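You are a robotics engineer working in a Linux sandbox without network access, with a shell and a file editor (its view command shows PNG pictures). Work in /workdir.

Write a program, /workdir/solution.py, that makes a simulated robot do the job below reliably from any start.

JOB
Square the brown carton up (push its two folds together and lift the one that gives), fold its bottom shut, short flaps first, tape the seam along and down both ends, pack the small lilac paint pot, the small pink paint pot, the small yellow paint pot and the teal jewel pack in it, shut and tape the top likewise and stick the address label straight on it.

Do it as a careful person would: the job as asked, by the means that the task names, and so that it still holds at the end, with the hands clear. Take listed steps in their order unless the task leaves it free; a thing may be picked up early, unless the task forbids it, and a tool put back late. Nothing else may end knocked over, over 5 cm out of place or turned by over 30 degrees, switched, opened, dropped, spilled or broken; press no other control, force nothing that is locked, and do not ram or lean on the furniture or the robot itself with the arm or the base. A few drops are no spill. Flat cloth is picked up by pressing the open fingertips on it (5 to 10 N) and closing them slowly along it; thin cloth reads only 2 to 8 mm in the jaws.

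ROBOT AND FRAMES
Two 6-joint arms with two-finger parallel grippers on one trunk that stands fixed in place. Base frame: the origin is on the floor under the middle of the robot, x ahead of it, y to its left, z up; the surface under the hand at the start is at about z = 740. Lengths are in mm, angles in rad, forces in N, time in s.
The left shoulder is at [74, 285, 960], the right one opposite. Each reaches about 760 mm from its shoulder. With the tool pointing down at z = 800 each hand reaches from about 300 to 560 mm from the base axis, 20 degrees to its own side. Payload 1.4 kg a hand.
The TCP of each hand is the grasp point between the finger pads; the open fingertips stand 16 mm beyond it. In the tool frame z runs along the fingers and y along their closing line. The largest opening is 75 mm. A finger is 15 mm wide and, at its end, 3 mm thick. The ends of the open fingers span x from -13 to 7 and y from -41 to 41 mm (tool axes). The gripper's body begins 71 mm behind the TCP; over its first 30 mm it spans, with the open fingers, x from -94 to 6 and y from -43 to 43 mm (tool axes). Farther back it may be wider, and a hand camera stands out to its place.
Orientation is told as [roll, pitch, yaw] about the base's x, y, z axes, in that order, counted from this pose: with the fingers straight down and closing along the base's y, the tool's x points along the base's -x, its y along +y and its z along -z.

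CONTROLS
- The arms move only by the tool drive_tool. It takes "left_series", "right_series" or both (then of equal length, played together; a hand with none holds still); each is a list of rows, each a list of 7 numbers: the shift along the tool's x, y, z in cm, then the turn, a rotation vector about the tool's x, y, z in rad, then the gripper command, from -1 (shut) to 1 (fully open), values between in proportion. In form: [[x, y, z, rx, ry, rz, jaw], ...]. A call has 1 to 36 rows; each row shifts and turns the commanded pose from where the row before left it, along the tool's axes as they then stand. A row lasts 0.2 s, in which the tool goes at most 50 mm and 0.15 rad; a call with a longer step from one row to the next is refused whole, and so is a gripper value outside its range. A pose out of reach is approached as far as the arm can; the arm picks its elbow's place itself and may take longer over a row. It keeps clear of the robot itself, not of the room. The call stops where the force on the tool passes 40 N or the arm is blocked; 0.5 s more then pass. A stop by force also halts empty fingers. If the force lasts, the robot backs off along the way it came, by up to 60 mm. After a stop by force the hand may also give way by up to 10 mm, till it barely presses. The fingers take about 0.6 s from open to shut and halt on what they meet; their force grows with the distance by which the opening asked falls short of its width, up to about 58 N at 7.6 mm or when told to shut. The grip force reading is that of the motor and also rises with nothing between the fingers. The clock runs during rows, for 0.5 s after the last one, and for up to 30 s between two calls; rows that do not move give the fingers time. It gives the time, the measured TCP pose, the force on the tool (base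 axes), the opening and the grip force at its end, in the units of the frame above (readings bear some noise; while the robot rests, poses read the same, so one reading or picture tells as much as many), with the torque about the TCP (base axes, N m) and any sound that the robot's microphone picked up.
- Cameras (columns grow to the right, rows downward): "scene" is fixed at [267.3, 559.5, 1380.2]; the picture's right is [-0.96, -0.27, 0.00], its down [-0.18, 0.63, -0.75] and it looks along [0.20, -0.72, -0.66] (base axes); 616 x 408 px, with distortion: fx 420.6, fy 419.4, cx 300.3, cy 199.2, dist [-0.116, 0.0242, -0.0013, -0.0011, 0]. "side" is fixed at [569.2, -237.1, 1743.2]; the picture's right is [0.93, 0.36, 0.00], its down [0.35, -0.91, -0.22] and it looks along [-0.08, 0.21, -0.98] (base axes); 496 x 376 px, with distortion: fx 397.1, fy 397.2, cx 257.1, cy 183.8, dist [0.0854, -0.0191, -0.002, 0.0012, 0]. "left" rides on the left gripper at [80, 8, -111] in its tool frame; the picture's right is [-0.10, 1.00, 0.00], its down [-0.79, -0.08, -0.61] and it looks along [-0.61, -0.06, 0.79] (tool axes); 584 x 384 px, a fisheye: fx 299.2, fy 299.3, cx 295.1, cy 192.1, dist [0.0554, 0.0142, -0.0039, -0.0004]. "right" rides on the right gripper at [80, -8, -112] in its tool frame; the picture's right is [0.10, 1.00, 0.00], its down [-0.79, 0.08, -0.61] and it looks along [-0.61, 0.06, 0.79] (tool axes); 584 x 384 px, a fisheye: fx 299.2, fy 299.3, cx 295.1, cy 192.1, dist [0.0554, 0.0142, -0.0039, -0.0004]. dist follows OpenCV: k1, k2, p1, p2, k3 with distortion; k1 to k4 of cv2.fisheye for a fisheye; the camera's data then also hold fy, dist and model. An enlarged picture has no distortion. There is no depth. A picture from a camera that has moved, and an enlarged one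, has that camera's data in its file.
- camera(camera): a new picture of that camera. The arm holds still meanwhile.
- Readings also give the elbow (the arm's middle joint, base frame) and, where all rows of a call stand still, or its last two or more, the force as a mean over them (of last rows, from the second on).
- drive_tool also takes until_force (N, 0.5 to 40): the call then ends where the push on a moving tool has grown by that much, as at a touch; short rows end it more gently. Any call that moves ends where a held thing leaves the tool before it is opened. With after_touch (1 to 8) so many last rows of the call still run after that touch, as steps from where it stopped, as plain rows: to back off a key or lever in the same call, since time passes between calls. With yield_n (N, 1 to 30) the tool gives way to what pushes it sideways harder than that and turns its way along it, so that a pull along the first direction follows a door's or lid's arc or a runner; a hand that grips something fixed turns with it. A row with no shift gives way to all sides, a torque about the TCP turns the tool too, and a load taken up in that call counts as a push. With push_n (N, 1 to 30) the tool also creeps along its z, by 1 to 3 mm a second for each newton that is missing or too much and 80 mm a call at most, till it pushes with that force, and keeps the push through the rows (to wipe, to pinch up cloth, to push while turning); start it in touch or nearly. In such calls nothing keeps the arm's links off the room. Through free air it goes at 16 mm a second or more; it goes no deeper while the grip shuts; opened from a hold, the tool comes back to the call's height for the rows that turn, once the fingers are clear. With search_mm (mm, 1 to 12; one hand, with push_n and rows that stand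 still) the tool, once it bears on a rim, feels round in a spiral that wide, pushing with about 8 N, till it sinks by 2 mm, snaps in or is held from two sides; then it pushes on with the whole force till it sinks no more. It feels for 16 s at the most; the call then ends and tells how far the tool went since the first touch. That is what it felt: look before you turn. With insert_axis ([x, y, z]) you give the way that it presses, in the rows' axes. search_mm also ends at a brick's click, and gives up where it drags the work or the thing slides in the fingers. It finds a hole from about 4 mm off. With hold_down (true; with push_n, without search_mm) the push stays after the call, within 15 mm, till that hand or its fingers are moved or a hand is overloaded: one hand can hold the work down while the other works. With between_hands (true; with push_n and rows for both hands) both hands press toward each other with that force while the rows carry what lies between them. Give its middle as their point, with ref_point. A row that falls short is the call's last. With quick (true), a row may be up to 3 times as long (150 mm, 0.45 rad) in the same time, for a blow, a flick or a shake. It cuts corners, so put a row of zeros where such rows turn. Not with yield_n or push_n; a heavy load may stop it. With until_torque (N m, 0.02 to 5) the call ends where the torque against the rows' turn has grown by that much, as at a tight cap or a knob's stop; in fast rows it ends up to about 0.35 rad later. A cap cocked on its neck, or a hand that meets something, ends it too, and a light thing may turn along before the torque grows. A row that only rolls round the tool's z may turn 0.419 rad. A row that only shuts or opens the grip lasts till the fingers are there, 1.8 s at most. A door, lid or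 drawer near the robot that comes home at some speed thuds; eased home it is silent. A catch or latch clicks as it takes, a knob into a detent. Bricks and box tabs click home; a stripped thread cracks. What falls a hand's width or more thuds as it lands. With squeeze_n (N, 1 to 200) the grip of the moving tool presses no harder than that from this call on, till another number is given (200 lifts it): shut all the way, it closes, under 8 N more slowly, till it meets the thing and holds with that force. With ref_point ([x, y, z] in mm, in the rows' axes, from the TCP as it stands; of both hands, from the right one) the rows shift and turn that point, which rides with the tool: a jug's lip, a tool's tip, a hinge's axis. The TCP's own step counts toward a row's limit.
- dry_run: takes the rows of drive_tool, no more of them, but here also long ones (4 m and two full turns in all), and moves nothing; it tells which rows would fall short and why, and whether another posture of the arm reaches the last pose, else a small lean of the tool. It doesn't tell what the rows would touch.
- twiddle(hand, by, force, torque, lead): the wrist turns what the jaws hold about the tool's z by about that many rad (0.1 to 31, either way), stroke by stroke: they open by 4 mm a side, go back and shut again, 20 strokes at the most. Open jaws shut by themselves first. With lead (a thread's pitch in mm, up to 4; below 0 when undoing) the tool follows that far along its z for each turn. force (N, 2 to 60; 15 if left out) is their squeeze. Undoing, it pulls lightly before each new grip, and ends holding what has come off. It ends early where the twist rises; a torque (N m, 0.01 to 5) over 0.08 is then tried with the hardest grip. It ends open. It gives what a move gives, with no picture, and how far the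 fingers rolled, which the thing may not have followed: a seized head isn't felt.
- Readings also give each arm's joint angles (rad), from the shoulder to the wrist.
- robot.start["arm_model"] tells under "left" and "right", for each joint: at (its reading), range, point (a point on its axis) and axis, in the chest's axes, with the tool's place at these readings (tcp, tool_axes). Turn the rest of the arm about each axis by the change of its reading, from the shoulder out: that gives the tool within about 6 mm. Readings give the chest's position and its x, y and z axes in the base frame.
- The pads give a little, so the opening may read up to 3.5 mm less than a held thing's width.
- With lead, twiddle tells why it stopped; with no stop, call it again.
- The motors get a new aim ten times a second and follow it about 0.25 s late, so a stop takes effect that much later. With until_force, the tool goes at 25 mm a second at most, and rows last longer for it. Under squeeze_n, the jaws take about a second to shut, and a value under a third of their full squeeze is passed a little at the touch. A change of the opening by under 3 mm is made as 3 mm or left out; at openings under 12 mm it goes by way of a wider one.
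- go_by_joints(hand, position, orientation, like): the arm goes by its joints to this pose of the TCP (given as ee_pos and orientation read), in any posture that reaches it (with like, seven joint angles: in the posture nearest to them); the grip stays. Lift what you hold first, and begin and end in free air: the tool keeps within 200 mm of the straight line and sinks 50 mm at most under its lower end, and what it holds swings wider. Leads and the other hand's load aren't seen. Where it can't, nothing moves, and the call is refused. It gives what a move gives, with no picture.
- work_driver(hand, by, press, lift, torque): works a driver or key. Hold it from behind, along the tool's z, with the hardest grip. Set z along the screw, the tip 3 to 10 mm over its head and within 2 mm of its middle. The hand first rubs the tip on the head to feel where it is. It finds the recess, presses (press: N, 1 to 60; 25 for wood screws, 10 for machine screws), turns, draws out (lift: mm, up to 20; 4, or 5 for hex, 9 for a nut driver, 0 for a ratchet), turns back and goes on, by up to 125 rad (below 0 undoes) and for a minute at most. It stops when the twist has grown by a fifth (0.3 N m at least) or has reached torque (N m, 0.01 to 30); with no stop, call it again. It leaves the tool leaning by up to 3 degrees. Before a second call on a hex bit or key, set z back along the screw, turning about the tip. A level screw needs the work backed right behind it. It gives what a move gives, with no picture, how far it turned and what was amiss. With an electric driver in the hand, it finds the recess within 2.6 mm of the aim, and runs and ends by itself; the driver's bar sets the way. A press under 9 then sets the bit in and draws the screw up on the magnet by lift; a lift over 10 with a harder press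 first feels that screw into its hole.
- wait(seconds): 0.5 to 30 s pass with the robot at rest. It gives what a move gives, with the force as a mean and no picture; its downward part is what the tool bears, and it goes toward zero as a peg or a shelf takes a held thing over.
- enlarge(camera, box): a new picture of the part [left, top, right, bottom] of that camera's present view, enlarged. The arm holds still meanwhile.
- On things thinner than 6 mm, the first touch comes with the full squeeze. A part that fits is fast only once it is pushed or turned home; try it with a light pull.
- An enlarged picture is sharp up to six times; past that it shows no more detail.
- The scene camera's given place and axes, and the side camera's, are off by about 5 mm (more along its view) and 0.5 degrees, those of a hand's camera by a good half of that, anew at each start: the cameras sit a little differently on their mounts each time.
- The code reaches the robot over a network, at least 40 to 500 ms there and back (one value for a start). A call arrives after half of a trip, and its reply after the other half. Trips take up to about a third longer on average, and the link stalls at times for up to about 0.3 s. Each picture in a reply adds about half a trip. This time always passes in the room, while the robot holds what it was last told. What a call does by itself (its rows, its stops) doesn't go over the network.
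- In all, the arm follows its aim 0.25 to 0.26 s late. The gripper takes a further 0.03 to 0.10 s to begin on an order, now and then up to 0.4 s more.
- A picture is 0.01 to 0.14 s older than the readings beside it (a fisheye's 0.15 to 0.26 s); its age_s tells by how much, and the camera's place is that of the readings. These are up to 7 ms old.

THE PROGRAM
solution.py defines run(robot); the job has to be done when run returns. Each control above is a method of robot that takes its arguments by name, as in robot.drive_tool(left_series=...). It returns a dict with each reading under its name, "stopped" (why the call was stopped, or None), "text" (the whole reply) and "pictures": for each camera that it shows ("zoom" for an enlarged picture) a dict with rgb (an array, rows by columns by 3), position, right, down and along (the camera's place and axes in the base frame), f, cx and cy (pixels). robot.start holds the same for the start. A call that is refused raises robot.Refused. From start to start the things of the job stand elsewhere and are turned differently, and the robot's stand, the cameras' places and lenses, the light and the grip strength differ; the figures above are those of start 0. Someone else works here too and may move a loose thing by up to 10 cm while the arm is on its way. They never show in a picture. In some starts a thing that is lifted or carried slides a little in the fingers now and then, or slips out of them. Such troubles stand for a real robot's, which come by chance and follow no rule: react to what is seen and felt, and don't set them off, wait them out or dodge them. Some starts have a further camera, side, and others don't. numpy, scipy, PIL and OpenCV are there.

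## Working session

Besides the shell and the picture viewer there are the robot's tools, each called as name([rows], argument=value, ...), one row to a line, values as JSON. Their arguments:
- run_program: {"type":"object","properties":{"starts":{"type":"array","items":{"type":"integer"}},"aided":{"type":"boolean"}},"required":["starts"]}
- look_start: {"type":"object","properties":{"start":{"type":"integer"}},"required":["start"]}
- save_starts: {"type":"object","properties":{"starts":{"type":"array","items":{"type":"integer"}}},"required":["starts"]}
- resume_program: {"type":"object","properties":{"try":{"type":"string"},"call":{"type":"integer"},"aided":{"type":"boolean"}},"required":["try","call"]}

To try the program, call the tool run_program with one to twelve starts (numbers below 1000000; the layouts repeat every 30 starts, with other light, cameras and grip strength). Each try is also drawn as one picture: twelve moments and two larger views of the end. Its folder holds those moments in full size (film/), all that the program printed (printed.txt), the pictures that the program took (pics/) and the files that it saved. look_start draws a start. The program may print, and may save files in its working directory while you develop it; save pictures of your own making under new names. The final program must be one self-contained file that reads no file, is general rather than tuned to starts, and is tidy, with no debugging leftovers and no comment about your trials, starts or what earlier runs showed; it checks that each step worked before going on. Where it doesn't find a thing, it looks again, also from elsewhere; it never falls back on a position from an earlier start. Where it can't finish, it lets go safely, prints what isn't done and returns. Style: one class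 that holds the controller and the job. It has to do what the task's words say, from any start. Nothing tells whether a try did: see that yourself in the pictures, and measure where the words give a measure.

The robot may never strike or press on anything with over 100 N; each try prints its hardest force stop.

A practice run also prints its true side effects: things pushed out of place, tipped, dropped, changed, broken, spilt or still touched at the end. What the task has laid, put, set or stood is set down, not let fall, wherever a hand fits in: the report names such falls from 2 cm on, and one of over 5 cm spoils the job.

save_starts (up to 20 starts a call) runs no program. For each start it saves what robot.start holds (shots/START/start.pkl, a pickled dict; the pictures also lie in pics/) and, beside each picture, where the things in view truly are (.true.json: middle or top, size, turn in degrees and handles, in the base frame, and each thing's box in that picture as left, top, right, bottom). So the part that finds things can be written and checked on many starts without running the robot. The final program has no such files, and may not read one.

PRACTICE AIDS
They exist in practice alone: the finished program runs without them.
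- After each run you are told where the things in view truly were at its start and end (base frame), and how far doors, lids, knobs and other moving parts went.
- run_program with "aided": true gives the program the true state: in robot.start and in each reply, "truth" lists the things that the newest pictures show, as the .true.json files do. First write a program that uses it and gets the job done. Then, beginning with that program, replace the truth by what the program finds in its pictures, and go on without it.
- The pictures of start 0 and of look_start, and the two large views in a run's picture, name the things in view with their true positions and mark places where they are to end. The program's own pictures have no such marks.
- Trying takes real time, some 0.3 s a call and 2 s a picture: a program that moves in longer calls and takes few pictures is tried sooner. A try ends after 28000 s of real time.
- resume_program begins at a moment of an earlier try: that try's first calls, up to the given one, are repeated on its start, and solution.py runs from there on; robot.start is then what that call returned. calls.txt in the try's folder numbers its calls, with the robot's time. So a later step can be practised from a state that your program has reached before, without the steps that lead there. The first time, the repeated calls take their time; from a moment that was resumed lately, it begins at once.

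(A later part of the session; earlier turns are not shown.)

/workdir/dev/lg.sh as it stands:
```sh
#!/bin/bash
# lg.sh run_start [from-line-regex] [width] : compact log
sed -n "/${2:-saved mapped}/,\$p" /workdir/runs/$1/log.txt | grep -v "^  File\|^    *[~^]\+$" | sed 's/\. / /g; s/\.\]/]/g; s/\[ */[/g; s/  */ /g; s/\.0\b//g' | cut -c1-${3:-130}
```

View /workdir/runs/079_start5/film.png

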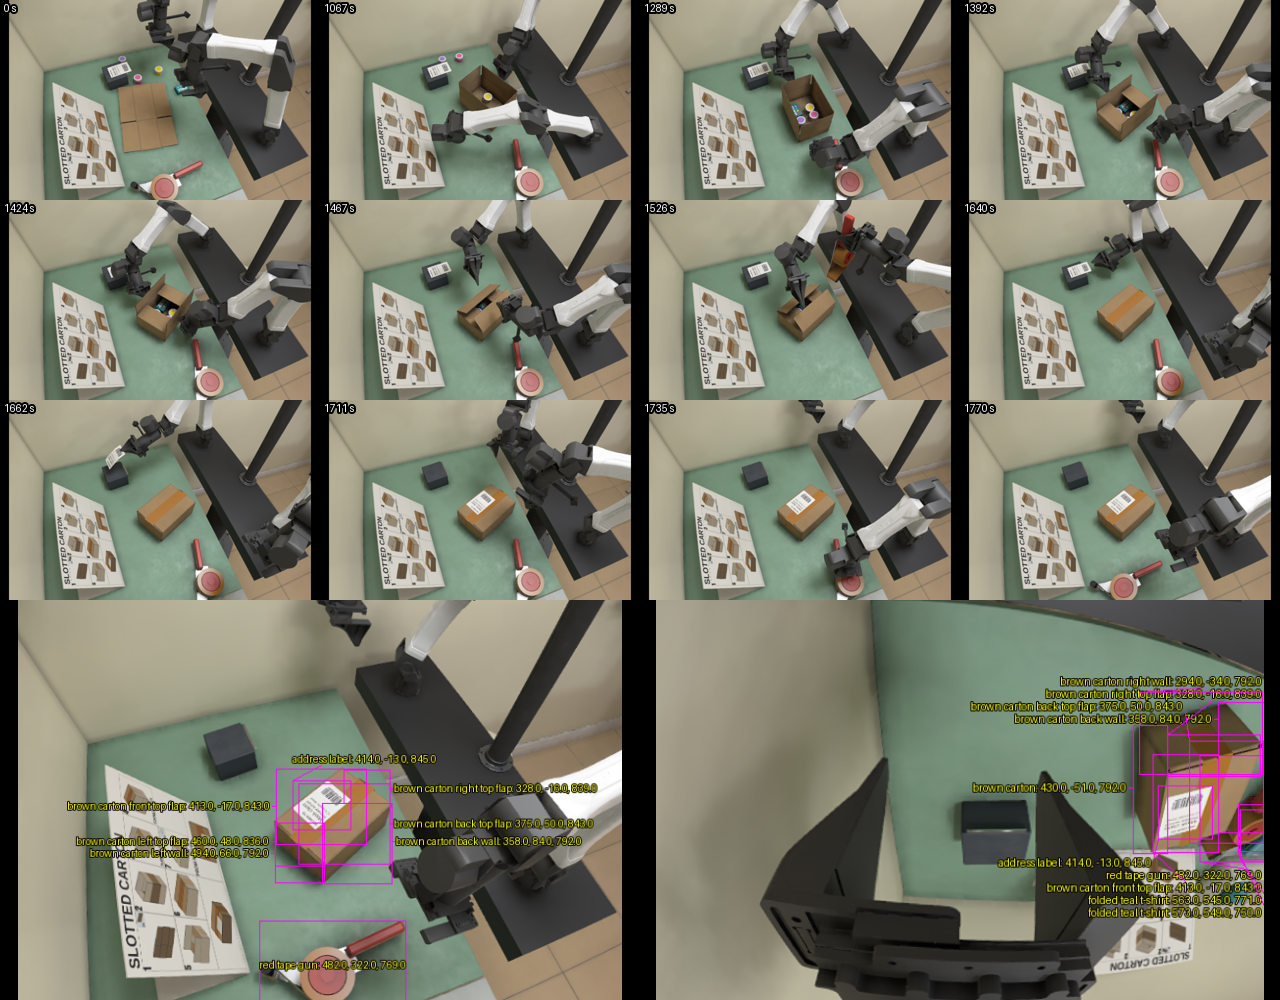

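```bash
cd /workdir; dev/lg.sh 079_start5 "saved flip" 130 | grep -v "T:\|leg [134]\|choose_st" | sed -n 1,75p
```

```text
== saved flip at call 414 t 860.9
#414 t861 > pack
 station (380 -40 35°) 14
#414 t861 >> bring (380 -40 35°)
#420 saw carton (432 38 30°) [843 88 0 -0 1 -1] m0.70 err [5.1 5.8] -0.4°
#424 leg 2 l err [5 1 4] F [-8 7 3] w0 r err [4 -2 2] F [8 -4 -1] w0 
#433 saw carton (377 -41 36°) [843 88 -1 3 -0 -3] m0.71 err [7.8 9.2] -0.6°
 station (377 -41 36°) 14
#433 t890 >> put_in jewel pack 1
#433 t890 >>> take jewel pack
#438 saw jewel pack (318 -400 -1°) m0.71 err [3.5 2 ] -1.6°
#442 saw jewel pack (319 -401 1°) m0.87 err [3.6 1.2] -0.4°
#446 leg 2 r err [-4 1 -1] F [0 -0 2] w75 
#449 t923 >>> convey jewel pack
#452 t932 >>> lower_into jewel pack
#457 saw carton (375 -42 37°) [843 89 -0 1 2 -2] m0.66 err [5.8 7.7] -0.3°
#462 leg 2 r err [-6 -2 -1] F [1 1 2] w46 
 seen [40 35 8] m0.80
 inside jewel [41 36 760] 3°
== saved put at call 468 t 955.3
 station (375 -42 37°) 14
#468 t955 > put_in yellow pot -1
#468 t955 >> take yellow pot
#472 saw yellow pot (357 -320 -13°) m0.97 err [4.1 2.1] 
#476 saw yellow pot (357 -321 -13°) m0.96 err [3.5 1.4] 
#480 leg 2 r err [-4 0 -1] F [-0 0 3] w63 
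#483 t981 >> convey yellow pot
#486 t989 >> lower_into yellow pot
#491 saw carton (377 -40 36°) [843 88 -0 -1 2 -1] m0.69 err [4.7 6.8] 0.5°
#496 leg 2 r err [-1 -1 -0] F [1 0 2] w44 
 seen [21 -35 8] m0.96
 inside jewel [40 35 760] 3° yellow [27 -34 765]
== saved put at call 502 t 1012
 station (380 -40 52°) 14
#502 t1012 > bring (380 -40 52°)
#508 saw carton (377 -38 216°) [843 88 1 -1 2 1] m0.79 err [5.4 7.6] -0°
#512 leg 2 l err [0 0 1] F [-6 8 3] w0 r err [2 -1 -0] F [9 -5 -2] w0 
#521 saw carton (378 -38 151°) [843 87 -6 -1 0 1] m0.62 err [7 1.3] -0.2°
#527 saw carton (378 -34 150°) [843 86 -0 -0 -0 -0] m0.75 err [7.4 4.6] -0.6°
#531 leg 2 l err [-1 4 -5] F [6 7 0] w0 r err [6 -1 1] F [-9 -9 3] w0 
#540 saw carton (381 -32 118°) [843 89 -0 -1 -1 1] m0.63 err [6.4 1.2] 0.9°
#546 saw carton (377 -31 117°) [843 88 -0 2 -1 0] m0.70 err [2.2 2.4] -0.2°
#550 leg 2 l err [3 0 2] F [-7 11 2] w0 r err [5 -1 -1] F [9 -7 -0] w0 
#559 saw carton (377 -38 53°) [843 89 3 2 -0 -1] m0.66 err [5.3 0.7] -0.5°
#565 saw carton (376 -37 53°) [843 89 2 2 -1 -1] m0.74 err [3.7 2.5] -0.6°
#569 leg 2 l err [-2 4 -1] F [9 4 -1] w0 r err [2 -1 -0] F [-6 -8 4] w0 
#578 saw carton (380 -36 51°) [843 88 2 0 -2 -0] m0.69 err [2.5 0.5] 1.1°
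 station (380 -36 51°) 14
#578 t1126 > put_in pink pot 1
#578 t1126 >> take pink pot
#584 saw pink pot (420 -402 -28°) m0.95 err [2.9 2.8] 
#589 saw pink pot (421 -403 -28°) m0.96 err [3.7 2.2] 
#593 leg 2 r err [-3 0 2] F [0 1 2] w63 
#596 t1158 >> convey pink pot
#600 t1168 >> lower_into pink pot
#605 saw carton (381 -33 50°) [843 87 0 3 1 -3] m0.67 err [4.1 4.1] 0.1°
#609 leg 2 r err [0 0 -2] F [1 1 0] w44 
 seen [21 33 8] m0.96
 inside jewel [-42 -35 760] 2° yellow [-27 35 765] pink [23 33 765]
== saved put at call 615 t 1189.9
 station (381 -33 50°) 14
#615 t1190 > put_in lilac pot -1
#615 t1190 >> take lilac pot
#620 saw lilac pot (524 -409 -2°) m0.94 err [4.1 1.7] 
#625 saw lilac pot (524 -408 -2°) m0.90 err [4.5 3.1] 
#629 leg 2 r err [-0 0 3] F [-0 0 2] w63 
#632 t1221 >> convey lilac pot
#636 t1232 >> lower_into lilac pot
#641 saw carton (381 -30 50°) [843 88 -1 -0 2 -3] m0.73 err [2 3.7] -0.1°
#646 leg 2 r err [-2 -0 1] F [-0 1 1] w44 
 seen [25 -32 8] m0.96
 inside jewel [-42 -36 760] 3° yellow [-27 35 765] pink [21 37 765] lilac [25 -32 765]
== saved put at call 652 t 1255.8
== saved pack at call 652 t 1255.8
#652 t1256 > fold_shorts
```

```bash
cd /workdir; wc -l src/*.py; ls runs | tail -12; cat dev/lg.sh
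```

```text
   274 src/a_math.py
    76 src/b_const.py
   299 src/b_see.py
   279 src/c_motion.py
   190 src/d_calib.py
   123 src/e_find.py
   100 src/f_plan.py
   167 src/g_goods.py
   140 src/h_erect.py
   129 src/i_fold.py
   243 src/j_tape.py
   109 src/k_pack.py
    66 src/l_label.py
  2195 total
076_start5
077_start24
077_start4
077_start5
077_start7
078_start5
079_start2
079_start24
079_start4
079_start5
079_start6
079_start7
#!/bin/bash
# lg.sh run_start [from-line-regex] [width] : compact log
sed -n "/${2:-saved mapped}/,\$p" /workdir/runs/$1/log.txt | grep -v "^  File\|^    *[~^]\+$" | sed 's/\. / /g; s/\.\]/]/g; s/\[ */[/g; s/  */ /g; s/\.0\b//g' | cut -c1-${3:-130}
```

```bash
cd /workdir; cat dev/tail.py; cat x/e2.py; cat build.sh
```

```text
# ================================================================ DEV ONLY
import pickle, re, sys, os, time, traceback
np.set_printoptions(precision=1, suppress=True, linewidth=170)
LOG = open('log.txt', 'a')
def log(*a): print(*a, file=LOG, flush=True)
class Dev(Packer):
    n = 0; T = {}; verbose = False
    def call(s, control, **k):
        r = super().call(control, **k); s.n += 1
        s.T = dict(s.T, **{t['name']: t for t in r.get('truth', [])}); s.fresh = {t['name']: t for t in r.get('truth', [])}
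        if 'left_ee_pos' in r:
            notes = [l for l in r['text'].split('\n') if l.strip() and not re.match(r'(t:|left_|right_|chest|left joints|right joints|pictures|hardest|stops so)', l)]
            if notes or r['stopped']: log(f'#{s.n} note:', repr(r['stopped']), *notes)
        return r
    def move(s, left=None, right=None, **k):
        st = super().move(left, right, **k)
        if s.verbose: s.report(*[h for h, w in zip(HANDS, (left, right)) if w is not None])
        return st
    def look(s, name):
        v = super().look(name); os.makedirs('views', exist_ok=True); keep(f'views/{s.n:03d}_{name}', (v, s.fresh)); return v
    def report(s, *hands):
        for h in hands:
            p, R = s.pose(h); log(f'#{s.n}', h[0], 'at', p, 'err', p - s.goal[h].p, 'rot', np.degrees(rot_vector(R @ s.goal[h].R.T)), 'F', vec(s.reply.get(h + '_mean force', s.reply[h + '_ft_force'])), 'w', s.width(h))
    def save(s, name=''):
        d = {k: v for k, v in s.__dict__.items() if k not in ('robot', 'reply', 'spy', 'move')}
        pickle.dump(pack(d), open(f'st_{s.n}.pkl', 'wb')); log('== saved', name, 'at call', s.n, 't', s.reply['t']); print('saved', name, s.n)
    def restore(s, run, n): s.__dict__.update(unpack(pickle.load(open(f'/workdir/runs/{run}/st_{n}.pkl', 'rb'))))
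    def bl(s, *a):
        T = getattr(s, 'fresh', {}); o = ''
        for n, t in sorted(T.items(), key=lambda x: x[0].split()[::-1]):
            if 'now' in t and abs(t['now']) > 1.5 and not (n.endswith('wall') and abs(t['now'] - 90) < 3): o += ' ' + ''.join(w[0] for w in n.split()[2:]).rstrip('f') + '=%d' % t['now']
        t = T.get('brown carton inside'); c = T.get('brown carton')
        log(f'#{s.n}', *a, 'T:', o, t and (t['top'], t['yaw']), c and c.get('tilt'))
def pack(x):
    if isinstance(x, tuple) and hasattr(x, '_fields'): return ('__nt__', type(x).__name__, [pack(v) for v in x])
    if isinstance(x, dict): return {k: pack(v) for k, v in x.items()}
    if isinstance(x, (list, tuple)): return type(x)(pack(v) for v in x)
    return x
def unpack(x):
    if isinstance(x, tuple) and len(x) == 3 and isinstance(x[0], str) and x[0] == '__nt__': return globals()[x[1]](*[unpack(v) for v in x[2]])
    if isinstance(x, dict): return {k: unpack(v) for k, v in x.items()}
    if isinstance(x, (list, tuple)): return type(x)(unpack(v) for v in x)
    return x
def keep(name, x): pickle.dump(pack(x), open(name + '.pkl', 'wb'))
def fetch(f): return unpack(pickle.load(open(f, 'rb')))
def resume(robot, run=None, n=0):
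    s = Dev.__new__(Dev); s.robot = robot; s.reply = robot.start
    s.contact = dict.fromkeys(HANDS, 10 * UP); s.cargo = dict.fromkeys(HANDS); s.things = {}
    if run: s.restore(run, n); return s
    shots, s.mount, s.T, s.fixed = fetch('/workdir/runs/040_start24/shots.pkl'); s.error, s.clear = fetch('/workdir/v/err24.pkl')
    s.command, s.bias, s.load, s.n = {}, {}, dict.fromkeys(HANDS), n; s.goal = {h: Way(jaw=robot.start[h + '_width']) for h in HANDS}
    for h in HANDS:
        s.call('go_by_joints', hand=h, position=s.reply[h + '_ee_pos'], orientation=s.reply[h + '_orientation'])
    for h in HANDS: s.adopt(h)
    return s
def zoom(s, name, P, w=80):
    v = s.__dict__.setdefault('fx', {}).get(name) if name in s.fixed else None
    if v is None: v = s.fx[name] = s.look(name)
    hh, ww = v.rgb.shape[:2]; u, t = project(v, P); u = np.clip(u, w, ww - w); t = np.clip(t, w * hh / ww, hh - w * hh / ww)
    return s.call('enlarge', camera=name, box=[int(u - w), int(t - w * hh / ww), int(u + w), int(t + w * hh / ww)])['pictures']['zoom']
def boxT(s):
    t = s.T.get('brown carton inside'); return vec(t['top']), t['yaw']
def marg(h, ways): return min(inverse(h, w[0], w[1])[1] for w in ways)
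def peek(s, hand, P, d, az, tilt, roll=0):
    "hand pose whose camera has P a little above its picture centre, d away"
    R = aim(az, tilt, roll); o, A = s.mount[hand]
    return Way(vec(P) - R @ (A @ unit(vec(0, -.3, 1))) * d - R @ o, R, OPEN)
def ortho(v, o, G, x0, x1, y0, y1, z, k=.5):
    "plane z of frame (o,G); x to the right, y up; ticks every 10/50"
    im = lookup(v.rgb, project(v, grid(o + G @ vec(x0, y1, z), G[:, 0] * k, -G[:, 1] * k, (x1 - x0) / k, (y1 - y0) / k)), cv2.INTER_CUBIC).copy()
    for x in range(-(-x0 // 10) * 10, x1, 10):
        for y in range(-(-y0 // 10) * 10, y1, 10):
            cv2.circle(im, (int((x - x0) / k), int((y1 - y) / k)), 1 if x % 50 == 0 and y % 50 == 0 else 0, (255, 255, 0), -1)
        if x % 50 == 0: cv2.putText(im, str(x), (int((x - x0) / k) - 8, 10), 0, .33, (255, 255, 255))
    for y in range(-(-y0 // 50) * 50, y1, 50): cv2.putText(im, str(y), (0, int((y1 - y) / k) + 3), 0, .33, (255, 255, 255))
    return im
def show(ims, cols=2, name='a'):
    h, w = max(i.shape[0] for i in ims), max(i.shape[1] for i in ims); W = np.zeros((h * -(-len(ims) // cols), w * cols, 3), np.uint8)
    for k, i in enumerate(ims): W[k // cols * h:k // cols * h + i.shape[0], k % cols * w:k % cols * w + i.shape[1]] = i if i.ndim == 3 else i[..., None]
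    cv2.imwrite(f'/workdir/v/{name}.png', W[:, :, ::-1])
def truth_of(T, name):
    try:
        if name == 'tape gun':
            t = T['red tape gun']; return vec(t['centre']) + turn('z', t['yaw']) @ vec(141.5, -50, 0), t['yaw']
        if name == 'label': t = T['address label']; return vec(t['centre']), t['yaw'] + 90
        if name == 'blank': t = T['brown carton']; return vec(t['centre']), t['yaw'] + 180
        if name == 'carton': t = T['brown carton inside']; return vec(t['top']), t['yaw']
        t = [v for k, v in T.items() if k.endswith(name.replace(' pot', ' paint pot'))][0]; return vec(t['centre']), t['yaw']
    except Exception: return None
def brief(a):
    if isinstance(a, Place): return '(%.0f %.0f %.0f°)' % (*a.at[:2], a.yaw)
    if isinstance(a, (float, np.floating)): return '%.0f' % a
    return str(a) if isinstance(a, (str, int)) else None
def traced(name):
    f = getattr(Packer, name)
    def g(s, *a, **k):
        s.depth = getattr(s, 'depth', 0) + 1; log(f'#{s.n} t{s.reply["t"]:.0f}', '>' * s.depth, name, *filter(None, map(brief, a)))
        try: r = f(s, *a, **k)
        finally: s.depth -= 1
        if name == 'choose_station': log('    station', brief(r[0]), round(r[1]))
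        return r
    setattr(Dev, name, g)
def _note(s, name, p):
    if p.doubt is not None and sys._getframe(1).f_code.co_name in ('locate', 'approach', 'seek', 'map_table'):
        t = truth_of(getattr(s, 'fresh', {}), name)
        log(f'#{s.n}   saw', name, brief(p), vec(p.shape).round() if len(p.shape) else '', 'm%.2f' % p.match, *(('err', (p.at - t[0])[:2], '%.1f°' % wrap(p.yaw - t[1], 180) * ('pot' not in name)) if t else ()))
        if name in ('blank', 'carton'): s.bl()
    return Packer.note(s, name, p)
Dev.note = _note
def _follow(s, plan, leg, hands=HANDS, **k):
    st = Packer.follow(s, plan, leg, hands, **k)
    if s.verbose is not None: log(f'#{s.n}   leg', leg, *[f'{h[0]} err {(s.pose(h)[0] - s.goal[h].p).round()} F {vec(s.reply[h + "_ft_force"]).round()} w{s.width(h):.0f}' for h in plan if h in hands], st or '')
    if getattr(s, 'spy', None): s.spy()
    return st
Dev.follow = _follow
for _n in ('choose_station relocate take convey seek inspect slide_blank open_blank tip_up swing_gun grasp_gun bring fold_shorts fold_longs fetch_gun regrip_gun lay_gun tape tape_seam flip pack put_in lower_into stick_label peel return_gun close').split():
    if hasattr(Packer, _n): traced(_n)
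def attempt(s, *steps):
    for step in steps:
        name, *a = step if isinstance(step, tuple) else (step,)
        try: getattr(s, name)(*a); s.depth = 0; s.save(name)
        except Exception as e:
            log(traceback.format_exc()[-900:]); print('FAILED', name, repr(e)); return False
    return True
def started(robot):
    s = Dev(robot); s.begin(); shots = s.survey(); s.swing_to(**PARK); keep('shots', (shots, s.mount, s.T, s.fixed))
    s.calibrate(shots); s.map_table(shots); s.gun_home = s.places['tape gun']; s.save('mapped'); return s
def again(robot):
    "resume from the newest state saved on this start at this moment"
    import glob
    start = re.search(r'_start(\d+)', os.getcwd()).group(1)
    for f in sorted(glob.glob(f'/workdir/runs/*_start{start}/log.txt'), reverse=True):
        for n, t in re.findall(r'== saved .* at call (\d+) t ([\d.]+)', open(f).read()):
            if -.15 < robot.start['t'] - float(t) < 6:
                s = resume(robot, f.split('/')[-2], int(n)); [s.__dict__.setdefault(k, v) for k, v in dict(heard='', packed={}, gun_grip=(HANDLE, aim(180, 0)), gun_home=s.places.get('tape gun')).items()]; s.depth = 0; s.packed = list(s.packed); log('resumed', f, n)
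                return s
    raise RuntimeError(f'no state at t {robot.start["t"]}')
def steps(s):
    return [('erect', s.erect), ('shorts1', s.fold_shorts), ('longs1', lambda: s.fold_longs([s.taping(), s.turning()], 50) or 1 / 0), ('tape1', s.tape), ('flip', s.flip), ('pack', s.pack),
            ('shorts2', s.fold_shorts), ('longs2', lambda: s.fold_longs([s.taping(), s.labelling()], 0) or 1 / 0), ('tape2', s.tape), ('label', s.stick_label), ('home', s.return_gun)]
def carry_on(s, first, last='home'):
    todo = steps(s); names = [n for n, _ in todo]
    for name, f in todo[names.index(first):names.index(last) + 1]:
        try: f(); s.depth = 0; s.save(name)
        except Exception as e:
            log(''.join(traceback.format_exception(e)[-5:])[-900:]); print('FAILED', name, repr(e)); return False
    return True
def spying(s):
    def spy():
        f = [x.name for x in traceback.extract_stack()]
        if not {'take', 'relocate', 'slide_blank'} & set(f): s.call('camera', camera='side' if 'side' in s.fixed and {'tape_seam', 'put_in'} & set(f) else 'scene'); s.bl()
    s.spy = spy
def _feel(s):
    Packer.feel_gun(s); t = s.fresh.get('red tape gun'); (p, R), (g, A) = s.pose('left'), s.gun_grip
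    log(f'#{s.n}   grip', g, 'turned', np.degrees(rot_vector(A @ aim(180, 0).T)), *(('centre err', (p + R @ A.T @ (vec(-141.5, 50, 769) - g) - vec(t['centre']))) if t else ()))
Dev.feel_gun = _feel
def inside(s):
    t = s.T['brown carton inside']; c, y = vec(t['top']), t['yaw']; Y = s.places['carton'].yaw
    log('   inside', *[f'{n.split()[0]} {((r[0] - c * (1, 1, 0)) @ turn("z", Y + wrap(y - Y, 180))).round()}' + (' %d°' % wrap(r[1] - y, 180)) * ('jewel' in n) for n in s.packed for r in [truth_of(s.T, n)] if r])
def _put(s, *a, f=Dev.put_in):
    f(s, *a); p = getattr(s, 'seen', None); c = s.places['carton']
    if p and not hasattr(s, 'out'):
        log('   seen', ((p.at - c.at) @ turn('z', c.yaw)).round(), 'm%.2f' % p.match); inside(s); s.depth = 0; s.save('put')
Dev.put_in = _put
def rolling_log(s):
    "log the roller in the true carton's frame after each move of the left hand while it tapes"
    def move(left=None, right=None, **k):
        st = Dev.move(s, left, right, **k); f = [x.name for x in traceback.extract_stack()]
        if left is not None and 'tape_seam' in f and 'approach' not in f and 'travel' not in f:
            if getattr(s, 'zooming', 0): zoom(s, s.zooming, s.pose('left')[0] + s.pose('left')[1] @ s.contact['left'], 50)
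            p, R = s.pose('left'); c, yaw = boxT(s); G = turn('z', s.places['carton'].yaw + wrap(yaw - s.places['carton'].yaw, 180)); top = s.places['carton'].shape[0] + 1.7
            A = G.T @ R @ s.gun_grip[1].T
            log(f'#{s.n}     roller', (p + R @ s.contact['left'] - vec(c[0], c[1], top)) @ G, 'lag', s.roller_lag(), 'lean %.0f axis' % math.degrees(math.atan2(-A[0, 0], -A[2, 0])), np.degrees(A[[0, 2], 2]), 'F', (vec(s.reply['left_ft_force']) @ G).round())
        return st
    s.move = move
def run(robot):
    s=started(robot); spying(s); carry_on(s,'erect')
#!/bin/bash
# build.sh [experiment.py] : solution.py = src/* (+ dev tail + experiment); dev/S.py = importable copy
cd /workdir
cat src/[a-y]_*.py dev/tail.py > dev/S.py
if [ -n "$1" ]; then cat dev/S.py "$1" > solution.py; else cat src/[a-z]_*.py > solution.py; fi
python3 -m py_compile solution.py
```

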